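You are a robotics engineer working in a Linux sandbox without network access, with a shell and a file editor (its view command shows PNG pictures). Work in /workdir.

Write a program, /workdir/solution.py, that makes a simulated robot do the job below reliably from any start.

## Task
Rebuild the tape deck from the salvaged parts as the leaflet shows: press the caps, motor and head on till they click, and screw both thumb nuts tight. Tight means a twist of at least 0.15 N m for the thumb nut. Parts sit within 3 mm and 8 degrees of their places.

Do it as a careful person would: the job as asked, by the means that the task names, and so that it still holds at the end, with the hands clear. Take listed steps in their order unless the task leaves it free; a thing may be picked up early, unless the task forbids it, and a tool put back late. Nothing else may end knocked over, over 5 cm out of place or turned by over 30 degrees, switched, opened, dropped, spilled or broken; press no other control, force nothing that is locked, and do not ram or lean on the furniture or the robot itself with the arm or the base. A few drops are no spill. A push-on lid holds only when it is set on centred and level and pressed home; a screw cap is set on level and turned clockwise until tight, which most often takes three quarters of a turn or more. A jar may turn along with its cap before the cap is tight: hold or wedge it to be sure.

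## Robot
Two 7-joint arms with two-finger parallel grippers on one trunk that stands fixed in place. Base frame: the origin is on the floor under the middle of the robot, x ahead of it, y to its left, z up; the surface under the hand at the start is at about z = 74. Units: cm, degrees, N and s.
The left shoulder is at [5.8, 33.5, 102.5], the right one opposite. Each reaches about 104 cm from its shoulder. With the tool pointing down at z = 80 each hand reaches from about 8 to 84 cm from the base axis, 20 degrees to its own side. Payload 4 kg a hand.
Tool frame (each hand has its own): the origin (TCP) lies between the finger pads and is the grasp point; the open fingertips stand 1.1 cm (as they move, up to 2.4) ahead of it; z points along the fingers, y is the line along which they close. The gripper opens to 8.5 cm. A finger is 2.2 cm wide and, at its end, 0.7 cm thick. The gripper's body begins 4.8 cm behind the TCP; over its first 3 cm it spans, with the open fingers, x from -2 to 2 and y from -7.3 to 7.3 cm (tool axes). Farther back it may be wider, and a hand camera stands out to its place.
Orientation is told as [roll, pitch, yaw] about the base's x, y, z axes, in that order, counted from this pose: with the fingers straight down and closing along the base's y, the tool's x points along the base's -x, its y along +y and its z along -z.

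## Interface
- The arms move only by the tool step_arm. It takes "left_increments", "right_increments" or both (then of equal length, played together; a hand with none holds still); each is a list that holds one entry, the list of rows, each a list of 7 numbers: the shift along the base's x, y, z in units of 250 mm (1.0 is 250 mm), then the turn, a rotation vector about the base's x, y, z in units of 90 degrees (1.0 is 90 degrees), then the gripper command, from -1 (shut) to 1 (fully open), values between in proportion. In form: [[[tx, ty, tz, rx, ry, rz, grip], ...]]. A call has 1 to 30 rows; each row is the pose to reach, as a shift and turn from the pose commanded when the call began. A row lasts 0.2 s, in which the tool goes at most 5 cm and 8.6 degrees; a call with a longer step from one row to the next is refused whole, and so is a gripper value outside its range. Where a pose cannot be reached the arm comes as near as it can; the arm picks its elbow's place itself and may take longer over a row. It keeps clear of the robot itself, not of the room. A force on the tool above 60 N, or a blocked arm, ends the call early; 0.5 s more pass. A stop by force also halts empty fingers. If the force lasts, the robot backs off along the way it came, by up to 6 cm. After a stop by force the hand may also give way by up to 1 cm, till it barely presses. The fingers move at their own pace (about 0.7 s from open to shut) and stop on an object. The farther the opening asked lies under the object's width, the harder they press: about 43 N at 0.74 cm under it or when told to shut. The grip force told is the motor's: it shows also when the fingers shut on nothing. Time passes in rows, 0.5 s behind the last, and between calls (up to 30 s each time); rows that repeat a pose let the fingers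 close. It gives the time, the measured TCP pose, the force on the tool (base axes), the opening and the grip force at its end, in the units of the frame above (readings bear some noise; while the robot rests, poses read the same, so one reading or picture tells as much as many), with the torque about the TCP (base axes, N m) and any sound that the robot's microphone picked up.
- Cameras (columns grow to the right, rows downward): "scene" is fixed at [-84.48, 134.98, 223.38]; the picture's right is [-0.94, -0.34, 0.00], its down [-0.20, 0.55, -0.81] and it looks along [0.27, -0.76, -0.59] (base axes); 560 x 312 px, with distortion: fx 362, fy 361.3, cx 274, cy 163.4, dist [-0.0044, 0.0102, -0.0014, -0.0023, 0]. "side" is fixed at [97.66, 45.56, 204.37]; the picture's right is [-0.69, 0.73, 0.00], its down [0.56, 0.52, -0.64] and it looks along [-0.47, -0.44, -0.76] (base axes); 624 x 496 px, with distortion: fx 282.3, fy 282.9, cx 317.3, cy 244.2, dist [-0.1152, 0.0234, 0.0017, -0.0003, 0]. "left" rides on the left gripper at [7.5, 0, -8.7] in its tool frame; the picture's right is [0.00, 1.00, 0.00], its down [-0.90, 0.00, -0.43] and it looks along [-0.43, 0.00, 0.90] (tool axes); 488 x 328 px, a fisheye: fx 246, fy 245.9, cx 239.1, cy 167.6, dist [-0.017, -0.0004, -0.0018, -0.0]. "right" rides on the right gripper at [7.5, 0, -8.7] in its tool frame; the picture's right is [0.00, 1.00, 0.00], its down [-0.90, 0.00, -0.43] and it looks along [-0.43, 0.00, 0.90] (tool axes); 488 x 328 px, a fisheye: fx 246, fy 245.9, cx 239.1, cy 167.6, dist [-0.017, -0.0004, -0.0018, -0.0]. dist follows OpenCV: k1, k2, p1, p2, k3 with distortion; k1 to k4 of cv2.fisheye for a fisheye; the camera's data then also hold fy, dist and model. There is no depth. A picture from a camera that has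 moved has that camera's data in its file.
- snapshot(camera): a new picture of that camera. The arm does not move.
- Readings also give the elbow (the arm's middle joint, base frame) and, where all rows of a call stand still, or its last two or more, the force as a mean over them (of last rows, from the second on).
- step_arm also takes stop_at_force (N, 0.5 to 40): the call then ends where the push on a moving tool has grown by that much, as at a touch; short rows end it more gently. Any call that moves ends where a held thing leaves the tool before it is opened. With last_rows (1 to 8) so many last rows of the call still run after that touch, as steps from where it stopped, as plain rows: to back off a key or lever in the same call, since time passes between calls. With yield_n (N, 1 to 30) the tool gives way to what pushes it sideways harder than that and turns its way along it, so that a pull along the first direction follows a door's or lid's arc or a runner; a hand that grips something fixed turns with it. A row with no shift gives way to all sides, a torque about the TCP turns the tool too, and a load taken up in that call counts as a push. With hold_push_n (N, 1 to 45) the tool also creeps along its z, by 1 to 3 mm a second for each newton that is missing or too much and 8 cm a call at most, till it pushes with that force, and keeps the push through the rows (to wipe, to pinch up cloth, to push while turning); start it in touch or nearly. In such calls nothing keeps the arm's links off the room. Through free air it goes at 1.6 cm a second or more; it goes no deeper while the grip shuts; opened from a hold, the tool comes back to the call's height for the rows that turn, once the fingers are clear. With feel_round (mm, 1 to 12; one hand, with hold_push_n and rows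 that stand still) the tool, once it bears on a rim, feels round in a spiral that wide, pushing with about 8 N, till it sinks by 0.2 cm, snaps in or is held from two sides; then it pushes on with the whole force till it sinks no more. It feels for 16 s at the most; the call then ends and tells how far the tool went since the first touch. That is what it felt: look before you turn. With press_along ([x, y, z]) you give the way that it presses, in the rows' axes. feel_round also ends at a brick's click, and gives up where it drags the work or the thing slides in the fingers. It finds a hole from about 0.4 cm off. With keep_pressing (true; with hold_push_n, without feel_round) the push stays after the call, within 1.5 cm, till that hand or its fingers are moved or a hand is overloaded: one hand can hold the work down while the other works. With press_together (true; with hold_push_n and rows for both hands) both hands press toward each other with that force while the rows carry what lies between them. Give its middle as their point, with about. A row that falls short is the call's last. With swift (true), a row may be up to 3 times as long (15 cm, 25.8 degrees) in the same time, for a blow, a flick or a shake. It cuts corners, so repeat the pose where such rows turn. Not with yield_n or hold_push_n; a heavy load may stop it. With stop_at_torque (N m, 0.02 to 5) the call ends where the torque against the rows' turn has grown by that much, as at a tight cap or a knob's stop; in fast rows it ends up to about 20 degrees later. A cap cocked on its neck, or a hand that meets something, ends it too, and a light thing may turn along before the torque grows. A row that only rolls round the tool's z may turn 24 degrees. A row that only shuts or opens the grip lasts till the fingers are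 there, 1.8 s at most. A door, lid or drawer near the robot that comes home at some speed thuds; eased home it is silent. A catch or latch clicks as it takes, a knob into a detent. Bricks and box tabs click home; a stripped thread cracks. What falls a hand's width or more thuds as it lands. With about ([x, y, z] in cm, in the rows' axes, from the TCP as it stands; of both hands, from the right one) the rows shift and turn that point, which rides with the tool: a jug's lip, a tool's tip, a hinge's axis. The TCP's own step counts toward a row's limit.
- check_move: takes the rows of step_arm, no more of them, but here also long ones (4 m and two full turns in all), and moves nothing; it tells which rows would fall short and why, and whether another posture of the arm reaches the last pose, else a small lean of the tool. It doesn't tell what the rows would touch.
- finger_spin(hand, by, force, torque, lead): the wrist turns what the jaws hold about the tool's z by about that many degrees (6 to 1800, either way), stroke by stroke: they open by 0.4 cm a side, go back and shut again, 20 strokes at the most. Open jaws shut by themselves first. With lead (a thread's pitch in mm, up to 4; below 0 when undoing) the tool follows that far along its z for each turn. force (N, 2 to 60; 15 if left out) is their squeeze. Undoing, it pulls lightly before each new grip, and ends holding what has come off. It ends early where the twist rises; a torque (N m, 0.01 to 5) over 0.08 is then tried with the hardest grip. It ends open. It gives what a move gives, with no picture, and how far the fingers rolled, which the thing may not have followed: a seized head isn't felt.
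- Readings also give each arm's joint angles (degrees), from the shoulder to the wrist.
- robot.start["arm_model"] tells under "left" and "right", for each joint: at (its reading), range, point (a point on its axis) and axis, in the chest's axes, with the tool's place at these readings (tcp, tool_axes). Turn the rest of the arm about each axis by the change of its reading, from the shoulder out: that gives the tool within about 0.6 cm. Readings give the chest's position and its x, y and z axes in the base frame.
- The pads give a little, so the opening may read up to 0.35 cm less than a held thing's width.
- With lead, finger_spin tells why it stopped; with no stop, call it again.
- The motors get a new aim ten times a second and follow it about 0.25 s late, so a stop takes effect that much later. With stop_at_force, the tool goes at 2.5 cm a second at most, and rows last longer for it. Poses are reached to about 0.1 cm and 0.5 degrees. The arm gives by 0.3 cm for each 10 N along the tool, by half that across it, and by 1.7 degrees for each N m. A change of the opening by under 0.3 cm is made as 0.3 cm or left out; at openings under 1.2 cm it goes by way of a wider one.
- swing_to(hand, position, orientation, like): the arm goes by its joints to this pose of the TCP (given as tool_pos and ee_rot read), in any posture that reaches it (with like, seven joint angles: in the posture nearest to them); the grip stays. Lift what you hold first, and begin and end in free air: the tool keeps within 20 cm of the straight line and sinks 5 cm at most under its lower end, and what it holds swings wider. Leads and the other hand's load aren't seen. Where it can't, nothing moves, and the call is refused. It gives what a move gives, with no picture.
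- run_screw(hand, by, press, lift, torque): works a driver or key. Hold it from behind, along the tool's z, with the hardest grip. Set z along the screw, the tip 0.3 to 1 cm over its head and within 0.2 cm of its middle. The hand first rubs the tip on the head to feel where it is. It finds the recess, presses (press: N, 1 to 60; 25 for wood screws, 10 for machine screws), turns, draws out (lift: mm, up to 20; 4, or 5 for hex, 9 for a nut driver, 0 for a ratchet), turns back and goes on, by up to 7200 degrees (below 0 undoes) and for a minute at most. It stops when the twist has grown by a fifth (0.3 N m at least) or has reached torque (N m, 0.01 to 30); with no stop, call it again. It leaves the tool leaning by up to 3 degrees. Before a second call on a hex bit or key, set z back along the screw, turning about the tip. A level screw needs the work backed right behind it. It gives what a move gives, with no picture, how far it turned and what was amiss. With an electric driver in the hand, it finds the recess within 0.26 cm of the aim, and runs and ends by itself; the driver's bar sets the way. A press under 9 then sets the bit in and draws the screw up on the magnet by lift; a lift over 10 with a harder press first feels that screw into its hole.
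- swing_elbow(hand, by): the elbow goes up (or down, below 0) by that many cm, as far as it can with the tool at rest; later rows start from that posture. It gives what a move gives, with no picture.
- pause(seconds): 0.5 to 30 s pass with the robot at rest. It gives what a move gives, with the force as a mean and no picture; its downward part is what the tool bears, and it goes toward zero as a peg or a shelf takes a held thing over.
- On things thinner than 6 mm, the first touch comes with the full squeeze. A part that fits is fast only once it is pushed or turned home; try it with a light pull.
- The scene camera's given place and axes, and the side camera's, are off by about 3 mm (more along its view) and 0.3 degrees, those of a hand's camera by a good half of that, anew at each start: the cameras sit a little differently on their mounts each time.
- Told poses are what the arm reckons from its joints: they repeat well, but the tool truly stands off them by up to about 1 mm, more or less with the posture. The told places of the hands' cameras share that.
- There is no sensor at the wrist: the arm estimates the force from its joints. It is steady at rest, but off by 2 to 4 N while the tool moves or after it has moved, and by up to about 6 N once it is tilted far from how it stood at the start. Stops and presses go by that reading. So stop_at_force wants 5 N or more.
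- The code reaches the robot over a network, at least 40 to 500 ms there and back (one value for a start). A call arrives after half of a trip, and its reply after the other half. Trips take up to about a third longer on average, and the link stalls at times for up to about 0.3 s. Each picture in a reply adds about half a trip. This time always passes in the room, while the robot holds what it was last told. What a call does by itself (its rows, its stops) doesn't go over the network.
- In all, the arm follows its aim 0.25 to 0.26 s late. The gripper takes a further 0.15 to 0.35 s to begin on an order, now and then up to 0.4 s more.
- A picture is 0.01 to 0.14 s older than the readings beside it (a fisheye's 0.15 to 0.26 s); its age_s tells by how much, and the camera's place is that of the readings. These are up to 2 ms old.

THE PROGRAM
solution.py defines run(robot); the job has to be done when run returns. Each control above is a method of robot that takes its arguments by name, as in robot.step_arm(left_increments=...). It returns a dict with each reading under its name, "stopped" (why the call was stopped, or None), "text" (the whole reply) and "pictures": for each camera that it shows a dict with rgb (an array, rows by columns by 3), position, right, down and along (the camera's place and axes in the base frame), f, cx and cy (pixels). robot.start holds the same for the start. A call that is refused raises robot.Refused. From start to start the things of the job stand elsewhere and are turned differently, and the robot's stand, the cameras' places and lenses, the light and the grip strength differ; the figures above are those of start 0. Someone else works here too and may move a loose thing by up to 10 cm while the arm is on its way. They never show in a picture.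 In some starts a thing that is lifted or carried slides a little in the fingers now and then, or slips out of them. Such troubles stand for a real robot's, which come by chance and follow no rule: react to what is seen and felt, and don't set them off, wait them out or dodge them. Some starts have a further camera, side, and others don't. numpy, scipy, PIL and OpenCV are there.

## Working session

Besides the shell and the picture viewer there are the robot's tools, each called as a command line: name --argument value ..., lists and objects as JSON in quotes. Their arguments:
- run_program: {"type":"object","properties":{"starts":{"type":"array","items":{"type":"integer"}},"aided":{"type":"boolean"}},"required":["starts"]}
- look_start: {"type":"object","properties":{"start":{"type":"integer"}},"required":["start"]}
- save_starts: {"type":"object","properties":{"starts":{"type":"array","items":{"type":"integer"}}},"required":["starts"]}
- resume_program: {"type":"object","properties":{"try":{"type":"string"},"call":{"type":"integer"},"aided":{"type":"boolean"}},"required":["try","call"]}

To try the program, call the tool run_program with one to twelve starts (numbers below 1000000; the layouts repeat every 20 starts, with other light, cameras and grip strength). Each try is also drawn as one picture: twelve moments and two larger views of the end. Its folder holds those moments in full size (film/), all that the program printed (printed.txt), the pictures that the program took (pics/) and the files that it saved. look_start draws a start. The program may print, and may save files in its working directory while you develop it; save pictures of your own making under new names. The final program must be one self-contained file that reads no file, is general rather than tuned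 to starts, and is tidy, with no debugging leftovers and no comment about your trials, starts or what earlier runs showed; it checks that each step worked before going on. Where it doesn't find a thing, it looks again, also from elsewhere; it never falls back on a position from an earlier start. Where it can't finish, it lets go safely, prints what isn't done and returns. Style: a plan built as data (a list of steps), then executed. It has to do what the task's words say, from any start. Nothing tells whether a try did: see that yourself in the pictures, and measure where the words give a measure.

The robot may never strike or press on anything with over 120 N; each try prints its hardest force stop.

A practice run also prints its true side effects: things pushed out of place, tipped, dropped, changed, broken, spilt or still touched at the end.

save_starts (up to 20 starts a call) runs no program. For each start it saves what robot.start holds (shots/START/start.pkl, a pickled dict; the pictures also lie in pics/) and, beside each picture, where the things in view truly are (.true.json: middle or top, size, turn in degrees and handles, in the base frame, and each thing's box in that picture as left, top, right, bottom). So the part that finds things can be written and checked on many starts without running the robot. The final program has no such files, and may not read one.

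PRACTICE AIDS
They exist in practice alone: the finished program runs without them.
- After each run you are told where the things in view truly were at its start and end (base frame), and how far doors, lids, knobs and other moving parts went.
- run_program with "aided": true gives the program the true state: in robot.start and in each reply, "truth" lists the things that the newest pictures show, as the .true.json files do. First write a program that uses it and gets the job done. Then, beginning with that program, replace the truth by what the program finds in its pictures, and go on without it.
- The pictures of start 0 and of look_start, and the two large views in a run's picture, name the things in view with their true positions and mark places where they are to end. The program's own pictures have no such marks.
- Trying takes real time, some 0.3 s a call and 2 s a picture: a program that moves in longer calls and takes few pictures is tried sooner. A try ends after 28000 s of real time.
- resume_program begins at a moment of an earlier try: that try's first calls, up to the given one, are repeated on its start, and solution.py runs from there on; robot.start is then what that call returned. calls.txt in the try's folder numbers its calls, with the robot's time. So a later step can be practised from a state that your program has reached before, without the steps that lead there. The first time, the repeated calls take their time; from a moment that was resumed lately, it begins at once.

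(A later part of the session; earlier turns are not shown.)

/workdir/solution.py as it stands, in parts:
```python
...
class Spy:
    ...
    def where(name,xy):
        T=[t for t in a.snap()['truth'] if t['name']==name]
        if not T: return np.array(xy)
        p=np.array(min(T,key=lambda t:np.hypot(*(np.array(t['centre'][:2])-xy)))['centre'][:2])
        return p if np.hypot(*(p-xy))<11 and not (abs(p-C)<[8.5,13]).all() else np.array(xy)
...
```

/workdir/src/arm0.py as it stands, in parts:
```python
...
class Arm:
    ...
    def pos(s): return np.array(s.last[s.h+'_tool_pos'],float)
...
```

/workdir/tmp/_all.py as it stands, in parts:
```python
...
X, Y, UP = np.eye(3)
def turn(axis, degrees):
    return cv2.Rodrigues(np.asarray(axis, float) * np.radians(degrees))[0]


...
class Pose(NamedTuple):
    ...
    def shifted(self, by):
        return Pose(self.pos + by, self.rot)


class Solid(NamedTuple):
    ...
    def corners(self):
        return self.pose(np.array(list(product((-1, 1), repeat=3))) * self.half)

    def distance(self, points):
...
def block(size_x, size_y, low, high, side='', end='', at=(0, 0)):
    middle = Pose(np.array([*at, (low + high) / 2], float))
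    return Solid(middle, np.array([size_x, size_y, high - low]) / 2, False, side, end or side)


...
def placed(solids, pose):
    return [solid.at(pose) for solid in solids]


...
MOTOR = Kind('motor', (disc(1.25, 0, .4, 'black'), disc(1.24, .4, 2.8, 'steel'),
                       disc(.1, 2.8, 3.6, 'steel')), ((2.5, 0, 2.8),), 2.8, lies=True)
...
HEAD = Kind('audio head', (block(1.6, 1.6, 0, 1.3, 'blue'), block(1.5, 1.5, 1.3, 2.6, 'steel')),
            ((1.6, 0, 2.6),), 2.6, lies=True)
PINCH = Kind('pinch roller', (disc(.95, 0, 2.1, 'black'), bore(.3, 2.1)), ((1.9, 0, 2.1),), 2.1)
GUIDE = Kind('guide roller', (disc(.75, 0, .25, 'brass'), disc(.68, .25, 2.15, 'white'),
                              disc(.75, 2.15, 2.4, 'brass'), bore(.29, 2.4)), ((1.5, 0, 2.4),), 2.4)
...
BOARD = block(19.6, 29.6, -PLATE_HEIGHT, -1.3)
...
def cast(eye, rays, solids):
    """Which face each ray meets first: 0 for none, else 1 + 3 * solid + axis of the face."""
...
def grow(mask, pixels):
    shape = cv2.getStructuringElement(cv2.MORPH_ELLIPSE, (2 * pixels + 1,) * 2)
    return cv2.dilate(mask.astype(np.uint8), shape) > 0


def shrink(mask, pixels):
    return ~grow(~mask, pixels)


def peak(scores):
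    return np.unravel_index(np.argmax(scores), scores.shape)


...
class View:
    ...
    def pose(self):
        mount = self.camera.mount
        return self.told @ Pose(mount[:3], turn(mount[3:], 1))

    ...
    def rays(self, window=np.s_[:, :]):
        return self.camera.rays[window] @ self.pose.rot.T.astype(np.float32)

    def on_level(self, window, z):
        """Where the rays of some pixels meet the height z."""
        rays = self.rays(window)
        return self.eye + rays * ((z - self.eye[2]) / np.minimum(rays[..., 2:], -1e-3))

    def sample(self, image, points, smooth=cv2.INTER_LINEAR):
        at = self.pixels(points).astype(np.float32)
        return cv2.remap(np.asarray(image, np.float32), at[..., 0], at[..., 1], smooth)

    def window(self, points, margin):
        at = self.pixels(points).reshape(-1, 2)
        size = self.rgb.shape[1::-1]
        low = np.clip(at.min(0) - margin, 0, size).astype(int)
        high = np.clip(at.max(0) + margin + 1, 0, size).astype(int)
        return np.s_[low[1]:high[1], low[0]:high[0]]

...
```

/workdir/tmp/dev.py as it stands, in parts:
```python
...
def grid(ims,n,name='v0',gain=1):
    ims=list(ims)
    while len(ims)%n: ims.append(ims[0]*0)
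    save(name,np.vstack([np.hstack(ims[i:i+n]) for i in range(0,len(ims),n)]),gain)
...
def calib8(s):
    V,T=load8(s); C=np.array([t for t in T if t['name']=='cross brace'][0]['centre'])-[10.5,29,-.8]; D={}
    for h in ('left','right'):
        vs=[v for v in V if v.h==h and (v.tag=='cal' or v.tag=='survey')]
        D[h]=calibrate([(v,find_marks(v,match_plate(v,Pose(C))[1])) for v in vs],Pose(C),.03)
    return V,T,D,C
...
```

```bash
cd /workdir/tmp && cat >> ../src/p3_find.py <<'E'


# Each material's tone against the bench: mean and spread of (brightness, red, blue).
MATERIALS = {
    'black': ((-.88, .09, .10), (.28, .09, .09)), 'hole': ((-.80, .17, .00), (.45, .16, .28)),
    'white': ((.28, .15, .04), (.35, .05, .05)), 'cream': ((.30, .18, -.04), (.30, .05, .05)),
    'steel': ((.10, .15, .04), (.60, .07, .07)), 'brass': ((.10, .31, -.46), (.50, .10, .17)),
    'yellow': ((.15, .27, -.88), (.45, .09, .28)), 'red': ((-.80, 1.0, .03), (.40, .45, .12)),
    'green': ((-.26, -.48, -.33), (.35, .22, .16)), 'blue': ((-.42, -.10, .47), (.30, .17, .22)),
}


@dataclass(eq=False)
class Part:
    kind: Kind
    pose: Pose
    seen_from: float = 99.          # distance of the look that placed it

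    @property
    def middle(self):
        return self.pose(UP * self.kind.length / 2)

    @property
    def lean(self):
        """Degrees by which its axis is off the upright."""
        return np.degrees(np.arccos(np.clip(self.pose.rot[2, 2], -1, 1)))

    @property
    def solids(self):
        return placed(self.kind.solids, self.pose)


def profile(kind):
    """The corners (radius, height) of a part's section."""
    return np.array([(solid.half[1], solid.pose.pos[2] + end * solid.half[2])
                     for solid in kind.solids if solid.side != 'hole' for end in (-1, 1)])


def resting(kind, spot, z, heading=0., lean=0.):
    """The pose of a part whose middle is over the spot, leaning toward the heading, on a level at z."""
    rot = turn(UP, heading) @ turn(Y, lean)
    sine, cosine = np.sin(np.radians(lean)), np.cos(np.radians(lean))
    origin = np.array([*spot[:2], 0.]) - rot[:, 2] * kind.length / 2
    origin[2] = z - (profile(kind) @ (-sine, cosine)).min()
    return Pose(origin, rot)


def leans(kind, fallen):
    """The angles off the upright at which a part may be found."""
    if not fallen:
        return [0., 90.] if kind.lies else [0.]
    widest = profile(kind)[profile(kind)[:, 0] == kind.radius][:, 1].max()
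    radius, top = profile(kind)[-1]
    on_hub = 90 + np.degrees(np.arctan2(kind.radius - radius, top - widest))
    found = [0., 90.] if widest > 1 or kind.lies else [0.]
    found += [on_hub] if kind.radius - radius > .5 and top - widest > .9 else []
    return found + ([] if kind in (PINCH, GUIDE, MOTOR) else [180.])


class Evidence:
    """How well each material fits the pixels of a view round a spot."""

    def __init__(self, view, usable, centre, reach):
        self.view, self.centre = view, centre
        box = block(2 * reach, 2 * reach, -1.5, 2.5).at(Pose(centre))
        self.window = view.window(box.corners(), 2)
        self.scale = view.camera.focal[0] / np.linalg.norm(centre - view.eye)
        self.slack = int(1.5 * self.scale) + 2
        self.rays, self.usable = view.rays(self.window), usable[self.window]
        self.bare = view.bare[self.window]
        tone = view.tone[self.window]
        self.fits = {name: np.exp(-(((tone - mean) / spread) ** 2).sum(-1) / 2)
                     for name, (mean, spread) in MATERIALS.items()}

    def layers(self, part):
        """The part's picture as (mask, score of each pixel) for each face."""
        solids = part.solids
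        faces = cast(self.view.eye, self.rays, solids)
        for label in np.unique(faces[faces > 0]):
            solid, axis = solids[(label - 1) // 3], (label - 1) % 3
            material = solid.end if axis == 2 else solid.side
            faces_up = abs(solid.pose.rot[2, axis]) > .7 if axis == 2 or not solid.round else False
            mirrors_bench = material in ('steel', 'brass') and not faces_up
            score = np.where(self.bare, -.15 if mirrors_bench else -1., .15 + self.fits[material])
            yield faces == label, score * self.usable

    def best_shift(self, part):
        """Slides the part over the picture; gives (score in square cm, the part at its best place)."""
        layers = list(self.layers(part))
        if not layers:
            return 0., part
        rows, columns = np.nonzero(np.any([mask for mask, _ in layers], axis=0))
        top, bottom, left, right, pad = rows.min(), rows.max() + 1, columns.min(), columns.max() + 1, self.slack
        total = sum(cv2.matchTemplate(np.pad(score, pad)[top:bottom + 2 * pad, left:right + 2 * pad].astype(np.float32),
                                      mask[top:bottom, left:right].astype(np.float32), cv2.TM_CCORR)
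                    for mask, score in layers)
        row, column = peak(total)
        u, v = self.view.pixels(part.middle)
        size = np.array(self.view.rgb.shape[:2]) - 1
        pixels = np.clip(np.round([(v, u), (v + row - pad, u + column - pad)]), 0, size).astype(int)
        before, after = self.view.on_level(tuple(pixels.T), part.middle[2])
        return total[row, column] / self.scale ** 2, Part(part.kind, part.pose.shifted(after - before))

    def judge(self, part):
        """The share of the part that is in view, its mean score and how bare its surroundings are."""
        layers = list(self.layers(part))
        if not layers:
            return 0., 0., 0.
        mask = np.any([mask for mask, _ in layers], axis=0)
        ring = grow(mask, 6) & ~grow(mask, 3) & self.usable
        shown = max((mask & self.usable).sum(), 1)
        return (shown / mask.sum(), sum(score[mask].sum() for mask, score in layers) / shown,
                self.bare[ring].mean() if ring.any() else 0.)


def identify(view, usable, centre, level, kinds, fallen):
    """The part that explains a blob best, or None."""
    evidence = Evidence(view, usable, centre, 4.6)
    guesses = [Part(kind, resting(kind, centre, level, heading, lean))
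               for kind in kinds for lean in leans(kind, kind in fallen)
               for heading in (range(0, 360, 20) if lean % 180 else (0, 30, 60) if kind is HEAD else (0,))]
    ranked = sorted(map(evidence.best_shift, guesses), key=lambda pair: -pair[0])
    ranked = [evidence.best_shift(part) for _, part in ranked[:4]]
    score, part = max(ranked, key=lambda pair: pair[0])
    shown, fit, alone = evidence.judge(part)
    part.seen_from = np.linalg.norm(part.middle - view.eye) / max(shown, .1) ** 2
    part.dbg=(round(score,1),round(shown,2),round(fit,2),round(alone,2),[(p.kind.name,round(s,1)) for s,p in sorted(ranked,key=lambda x:-x[0]) if p.kind is not part.kind][:1])
    identify.last=part
    return part if shown > .55 and fit > .3 and alone > .5 else None


class BenchMap:
    """A map from above of where the bare bench has been seen, and of what stands tall on it."""
    STEP = .25
    CORNER = np.array([5., -95.])
    SHAPE = (480, 720)

    def __init__(self):
        cells = np.indices(self.SHAPE).transpose(1, 2, 0)
        self.points = np.dstack([cells * self.STEP + self.CORNER, np.zeros(self.SHAPE)])
        self.bare = np.zeros(self.SHAPE, bool)
        self.surface = self.room = self.inland = None

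    def at(self, layer, points):
        cells = np.round((np.asarray(points)[..., :2] - self.CORNER) / self.STEP).astype(int)
        cells = np.clip(cells, 0, np.array(self.SHAPE) - 1)
        return layer[cells[..., 0], cells[..., 1]]

    def spread(self, mask):
        """Distance of each cell from the mask."""
        return cv2.distanceTransform((~mask).astype(np.uint8), cv2.DIST_L2, 5) * self.STEP

    def add(self, view, level):
        self.bare |= view.sample(shrink(view.bare, 1), self.points + level * UP) > .9

    def settle(self, known=()):
        """Works out the bench's extent and the distance to tall things other than the known ones."""
        _, labels, stats, _ = cv2.connectedComponentsWithStats(grow(shrink(self.bare, 2), 2).astype(np.uint8))
        bare = labels == 1 + np.argmax(stats[1:, cv2.CC_STAT_AREA])
        self.surface = self.spread(self.spread(bare) > 4.5) > 4.4
        extent = np.zeros(self.SHAPE, np.uint8)
        cv2.fillConvexPoly(extent, cv2.convexHull(cv2.findNonZero(bare.astype(np.uint8))), 1)
        for solid in known:
            self.surface |= solid.distance(self.points + solid.pose.pos[2] * UP) < 2.5
        tall = (extent > 0) & ~self.surface
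        tall = self.spread(self.spread(~tall) > 2) <= 2
        self.room = self.spread(tall)
        self.inland = self.spread(~self.surface)
E
cat > v.py <<'E'
from dev import *
import _all
ims=[]
for s in (0,6,13,15):
    V,T,D,C=calib8(s); B=BenchMap(); t=time.time()
    for v in V:
        if v.tag=='survey': B.add(v,74)
    B.settle([BOARD.at(D['left'])]); print(time.time()-t)
    im=np.zeros(B.SHAPE+(3,)); im[B.surface]=(60,90,60); im[B.bare]=(100,160,100); im[B.room==0]=(200,50,50)
    for t in T: cv2.circle(im,tuple(int(x) for x in ((t['centre'][:2]-B.CORNER)/B.STEP)[::-1]),4,(255,255,0),-1)
    ims.append(im[::-1,::-1])
grid(ims,2)
E
python3 v.py
```

```text
0.2581336498260498
0.2422170639038086
0.2521805763244629
0.24340558052062988
```

View /workdir/tmp/v0.png

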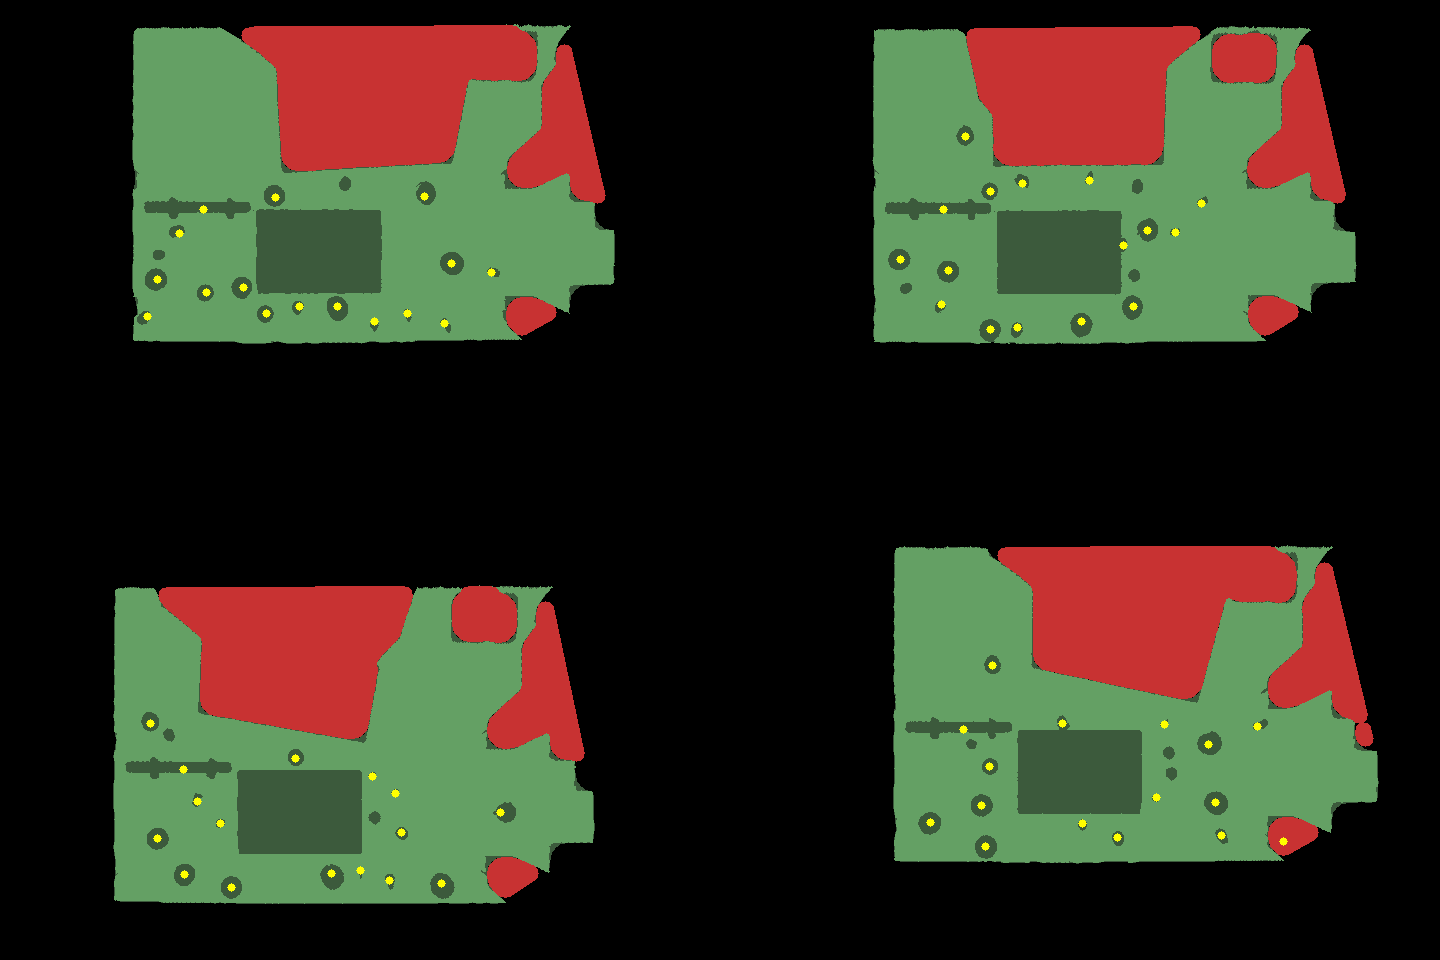

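```bash
cd /workdir && ls -la . src tmp runs | head -120
```

```text
.:
total 44
drwxr-xr-x  8 agent agent 4096 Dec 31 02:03 .
drwxr-xr-x 22 root  root  4096 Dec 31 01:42 ..
drwxr-xr-x  2 agent agent 4096 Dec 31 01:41 pics
drwxr-xr-x 16 agent agent 4096 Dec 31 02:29 runs
drwxr-xr-x 22 agent agent 4096 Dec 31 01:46 shots
-rw-r--r--  1 agent agent 7921 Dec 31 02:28 solution.py
drwxr-xr-x  3 agent agent 4096 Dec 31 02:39 src
drwxr-xr-x  3 agent agent 4096 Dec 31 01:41 start0
drwxr-xr-x  2 agent agent 4096 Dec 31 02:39 tmp

runs:
total 64
drwxr-xr-x 16 agent agent 4096 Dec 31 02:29 .
drwxr-xr-x  8 agent agent 4096 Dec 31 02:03 ..
drwxr-xr-x  3 agent agent 4096 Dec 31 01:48 002_start1
drwxr-xr-x  4 agent agent 4096 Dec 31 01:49 003_start0
drwxr-xr-x  4 agent agent 4096 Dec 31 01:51 004_start16
drwxr-xr-x  4 agent agent 4096 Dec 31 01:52 005_start16
drwxr-xr-x  4 agent agent 4096 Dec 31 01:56 006_start16
drwxr-xr-x  4 agent agent 4096 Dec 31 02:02 007_start0
drwxr-xr-x  4 agent agent 4096 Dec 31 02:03 007_start13
drwxr-xr-x  4 agent agent 4096 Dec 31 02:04 008_start0
drwxr-xr-x  4 agent agent 4096 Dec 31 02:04 008_start13
drwxr-xr-x  4 agent agent 4096 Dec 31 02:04 008_start15
drwxr-xr-x  4 agent agent 4096 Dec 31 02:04 008_start6
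drwxr-xr-x  4 agent agent 4096 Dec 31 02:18 009_start16
drwxr-xr-x  4 agent agent 4096 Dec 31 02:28 010_start16
drwxr-xr-x  4 agent agent 4096 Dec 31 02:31 011_start16

src:
total 56
drwxr-xr-x 3 agent agent  4096 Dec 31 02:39 .
drwxr-xr-x 8 agent agent  4096 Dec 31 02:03 ..
-rw-r--r-- 1 agent agent  3243 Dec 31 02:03 arm0.py
-rw-r--r-- 1 agent agent  1276 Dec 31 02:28 e0.py
drwxr-xr-x 2 agent agent  4096 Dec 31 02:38 old
-rw-r--r-- 1 agent agent  8757 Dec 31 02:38 p1_base.py
-rw-r--r-- 1 agent agent 11259 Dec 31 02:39 p2_view.py
-rw-r--r-- 1 agent agent 10855 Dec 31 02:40 p3_find.py

tmp:
total 188188
drwxr-xr-x 2 agent agent      4096 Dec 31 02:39 .
drwxr-xr-x 8 agent agent      4096 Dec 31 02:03 ..
-rw-r--r-- 1 agent agent     30871 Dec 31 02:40 _all.py
-rw-r--r-- 1 agent agent  12497859 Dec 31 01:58 ba.pkl
-rw-r--r-- 1 agent agent      2744 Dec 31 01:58 ba.py
-rw-r--r-- 1 agent agent      1062 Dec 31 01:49 base.py
-rw-r--r-- 1 agent agent      1622 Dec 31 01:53 cam.py
-rw-r--r-- 1 agent agent      2605 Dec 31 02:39 dev.py
-rw-r--r-- 1 agent agent 174843370 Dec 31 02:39 fits.pkl
-rw-r--r-- 1 agent agent       934 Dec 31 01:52 leaf.py
-rw-r--r-- 1 agent agent       413 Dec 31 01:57 o1.py
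-rw-r--r-- 1 agent agent       585 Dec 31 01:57 o2.py
-rw-r--r-- 1 agent agent      1068 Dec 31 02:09 ov.py
-rw-r--r-- 1 agent agent      2382 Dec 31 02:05 parts.py
-rw-r--r-- 1 agent agent      1589 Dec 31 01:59 pins.py
-rw-r--r-- 1 agent agent       593 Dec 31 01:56 sheet.py
-rw-r--r-- 1 agent agent       263 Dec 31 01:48 up.py
-rw-r--r-- 1 agent agent   1468229 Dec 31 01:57 v.png
-rw-r--r-- 1 agent agent       488 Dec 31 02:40 v.py
-rw-r--r-- 1 agent agent     50353 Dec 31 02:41 v0.png
-rw-r--r-- 1 agent agent   2468977 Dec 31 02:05 v1.png
-rw-r--r-- 1 agent agent   1268362 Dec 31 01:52 v2.png
```

```bash
cd /workdir && cat src/p1_base.py
```

```text
"""Rebuilds the tape deck from its loose parts, in the order of the leaflet.

The hand cameras map the bench, find the chassis and calibrate themselves on the marks of
its plate. PLAN is then worked off: each part is looked at closely, picked, turned upright
or passed on by way of the bench if need be, lowered on to its seat and checked by touch.
Units are cm, degrees and N.
"""
from dataclasses import dataclass
from functools import cached_property
from itertools import product
from typing import NamedTuple

import cv2
import numpy as np
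from scipy.optimize import least_squares
from scipy.spatial.transform import Rotation


# ---------------------------------------------------------------- geometry

X, Y, UP = np.eye(3)


def turn(axis, degrees):
    return cv2.Rodrigues(np.asarray(axis, float) * np.radians(degrees))[0]


def wrap(degrees):
    return (degrees + 180.0) % 360.0 - 180.0


def bearing(vector):
    return np.degrees(np.arctan2(vector[1], vector[0]))


def apart(a, b):
    """Distance between two points as seen from above."""
    return float(np.hypot(a[0] - b[0], a[1] - b[1]))


class Pose(NamedTuple):
    pos: np.ndarray
    rot: np.ndarray = np.eye(3)

    def __call__(self, points):
        return np.asarray(points, float) @ self.rot.T + self.pos

    def __matmul__(self, other):
        return Pose(self(other.pos), self.rot @ other.rot)

    def inverse(self):
        return Pose(-self.pos @ self.rot, self.rot.T)

    def shifted(self, by):
        return Pose(self.pos + by, self.rot)


class Solid(NamedTuple):
    """A box, or a cylinder round its z, with the materials of its sides and ends."""
    pose: Pose
    half: np.ndarray
    round: bool
    side: str = ''
    end: str = ''

    def at(self, pose):
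        return self._replace(pose=pose @ self.pose)

    def corners(self):
        return self.pose(np.array(list(product((-1, 1), repeat=3))) * self.half)

    def distance(self, points):
        local = np.abs((points - self.pose.pos) @ self.pose.rot)
        out = local - self.half
        if self.round:
            out[..., :2] = (np.hypot(local[..., 0], local[..., 1]) - self.half[0])[..., None]
            out = out[..., 1:]
        return np.linalg.norm(np.maximum(out, 0), axis=-1) + np.minimum(out.max(-1), 0)


def block(size_x, size_y, low, high, side='', end='', at=(0, 0)):
    middle = Pose(np.array([*at, (low + high) / 2], float))
    return Solid(middle, np.array([size_x, size_y, high - low]) / 2, False, side, end or side)


def disc(radius, low, high, side='', end='', at=(0, 0)):
    return block(2 * radius, 2 * radius, low, high, side, end, at)._replace(round=True)


def bore(radius, height, at=(0, 0)):
    return disc(radius, -0.01, height + 0.01, 'hole', at=at)


def placed(solids, pose):
    return [solid.at(pose) for solid in solids]


# ---------------------------------------------------------------- the kit, as the leaflet shows it

class Kind(NamedTuple):
    """A part in its own frame: z up as it sits in the deck, the origin in its underside."""
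    name: str
    solids: tuple
    grips: tuple            # (width, lowest, highest) of each stretch that the jaws may hold
    height: float           # of the face that is pressed or felt
    lies: bool = False      # comes lying on its side

    @property
    def radius(self):
        return max(solid.half[1] for solid in self.solids)

    @property
    def length(self):
        return max(solid.pose.pos[2] + solid.half[2] for solid in self.solids)


IDLER = Kind('idler gear', (disc(1.65, 0, .5, 'cream'), disc(.8, .5, 2., 'cream'), bore(.32, 2.)),
             ((1.6, .5, 2.),), 2.)
REEL = Kind('reel table', (disc(2.45, 0, .5, 'black'), disc(2.1, .5, .8, 'black'),
                           disc(1.1, .8, 2.2, 'white'), bore(.33, 2.2)), ((2.2, .8, 2.2),), 2.2)
REEL_CAP = Kind('reel cap', (disc(.8, 0, 1.3, 'red'),), ((1.6, 0, 1.3),), 1.3)
MOTOR = Kind('motor', (disc(1.25, 0, .4, 'black'), disc(1.24, .4, 2.8, 'steel'),
                       disc(.1, 2.8, 3.6, 'steel')), ((2.5, 0, 2.8),), 2.8, lies=True)
CAM = Kind('cam gear', (disc(2.25, 0, .6, 'white'), disc(1.8, .6, .9, 'white'),
                        disc(.85, .9, 2.1, 'white'), bore(.33, 2.1)), ((1.7, .9, 2.1),), 2.1)
FLYWHEEL = Kind('flywheel', (disc(2.4, 0, 1.2, 'brass'), disc(.7, 1.2, 2.2, 'steel'), bore(.33, 2.2)),
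                ((4.8, 0, 1.2), (1.4, 1.2, 2.2)), 2.2)
HEAD = Kind('audio head', (block(1.6, 1.6, 0, 1.3, 'blue'), block(1.5, 1.5, 1.3, 2.6, 'steel')),
            ((1.6, 0, 2.6),), 2.6, lies=True)
PINCH = Kind('pinch roller', (disc(.95, 0, 2.1, 'black'), bore(.3, 2.1)), ((1.9, 0, 2.1),), 2.1)
GUIDE = Kind('guide roller', (disc(.75, 0, .25, 'brass'), disc(.68, .25, 2.15, 'white'),
                              disc(.75, 2.15, 2.4, 'brass'), bore(.29, 2.4)), ((1.5, 0, 2.4),), 2.4)
LOWER_DRUM = Kind('lower drum', (disc(2.7, 0, 1.8, 'steel'), bore(.44, 1.8)), ((5.4, 0, 1.8),), 1.8)
UPPER_DRUM = Kind('upper drum', (disc(2.7, 0, 1.55, 'steel'), disc(2., 1.55, 1.6, 'green'),
                                 bore(.44, 1.6)), ((5.4, 0, 1.6),), 1.6)
DRUM_CAP = Kind('drum cap', (disc(1.1, 0, 1.4, 'yellow'),), ((2.2, 0, 1.4),), 1.4)
BRACE = Kind('cross brace', (block(26, 2, 0, .8, 'steel'), bore(.36, .8, (-11.9, 0)),
                             bore(.36, .8, (11.9, 0))), ((2., 0, .8),), .8)
NUT = Kind('thumb nut', (disc(.8, 0, .3, 'brass'), disc(1.27, .3, 1.4, 'brass'), bore(.33, 1.4)),
           ((2.5, 0, 1.4),), 1.4)


class Step(NamedTuple):
    """One part and its seat in the chassis frame (origin: the middle of the plate's top)."""
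    kind: Kind
    seat: tuple             # where the part's origin ends
    rim: float              # height of the pin's tip or the socket's rim
    finish: str             # 'rest', 'click' or 'screw'


PLAN = [
    Step(IDLER, (-4, 1.8, 0), 2.1, 'rest'),
    Step(IDLER, (-4, -1.8, 0), 2.1, 'rest'),
    Step(REEL, (-4, 6.2, 0), 3.15, 'rest'),
    Step(REEL, (-4, -6.2, 0), 3.15, 'rest'),
    Step(REEL_CAP, (-4, 6.2, 2.25), 3.15, 'click'),
    Step(REEL_CAP, (-4, -6.2, 2.25), 3.15, 'click'),
    Step(MOTOR, (0, 10.6, 0), .7, 'click'),
    Step(CAM, (5.4, 9.5, 0), 2.2, 'rest'),
    Step(FLYWHEEL, (5.5, -10, 0), 3., 'rest'),
    Step(HEAD, (6.2, -4.9, 0), .7, 'click'),
    Step(PINCH, (.45, -9.85, 0), 2.4, 'rest'),
    Step(GUIDE, (1.8, 5.8, 0), 2.55, 'rest'),
    Step(GUIDE, (1.8, -4.8, 0), 2.55, 'rest'),
    Step(LOWER_DRUM, (4.4, .5, 0), 4.45, 'rest'),
    Step(UPPER_DRUM, (4.4, .5, 1.8), 4.45, 'rest'),
    Step(DRUM_CAP, (4.4, .5, 3.45), 4.45, 'click'),
    Step(BRACE, (-4, 0, 3.9), 5.9, 'rest'),
    Step(NUT, (-4, 11.9, 4.7), 5.9, 'screw'),
    Step(NUT, (-4, -11.9, 4.7), 5.9, 'screw'),
]
KINDS = list({step.kind.name: step.kind for step in PLAN}.values())

PLATE_HEIGHT = 2.6
BOARD = block(19.6, 29.6, -PLATE_HEIGHT, -1.3)
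CHASSIS = (
    [BOARD, block(17, 26, -1.3, 0), disc(1.6, 0, .7, at=(0, 10.6)),
     block(2.25, 2.25, 0, .7, at=(6.2, -4.9))]
    + [disc(radius, 0, top, at=(-4, y)) for y in (-11.9, 11.9) for radius, top in ((.6, 3.9), (.25, 5.9))]
    + [disc(.3, 0, step.rim, at=step.seat[:2]) for step in PLAN if step.seat[2] == 0 and step.rim > 1])
CRADLE = [block(1.2, 4.2, -1.4, 0, at=(x, 0)) for x in (-6.5, 6.5)] + [block(13, 1.6, -1.4, -.8)]

# Dark marks on the plate: x, y and half the length of a slot (0 for a dot).
MARKS = np.array([
    (6.99, 9.39, 0), (5.99, 9.24, 0), (4.71, 2.56, 0), (4.28, -.49, 0), (5.27, -1.42, 0),
    (6.17, -7.33, 0), (-.06, -7.68, 0), (-1.51, -.36, 0), (-3.6, -2.32, 0), (-2.89, -10.91, 0),
    (-4.3, -9.13, 0), (-6.58, 4.29, 0), (6.77, 7.03, .375), (3.05, 5.3, .375), (-.21, 3.32, .375),
    (-2.46, 4.98, .375), (2.42, -4.8, .375), (1.39, -3.69, .375), (.61, -5.02, .375),
    (.9, -8.78, .375), (-1.79, -9.48, .375), (-5.39, -4.5, .375), (-5.92, 6.7, .375)])


# ---------------------------------------------------------------- the gripper's shape

def fingertip(opening):
    """How far the fingertips stand ahead of the TCP."""
    return np.sqrt(5.7 ** 2 - (opening / 2 - .6) ** 2) - 3.28


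def finger_solids(opening):
    """Pads, ribs, knuckles and links in the tool frame."""
    tip, gap, solids = fingertip(opening), opening / 2, []
    for inner, outer, wide, low, high in ((gap, gap + .75, 2.2, tip - .8, tip),
                                          (gap, gap + 1.4, 2.2, tip - 3.8, tip - .8),
                                          (gap, min(gap + 3.5, 7.3), 3.2, tip - 5.2, tip - 3.8),
                                          (min(gap, 1.6), min(gap + 5.2, 7.3), 3.9, -5.2, tip - 5.2)):
        solids += [block(wide, outer - inner, low, high, at=(0, side * (inner + outer) / 2))
                   for side in (-1, 1)]
    return solids + [block(4, 14.6, -7.8, -5.2)]
```

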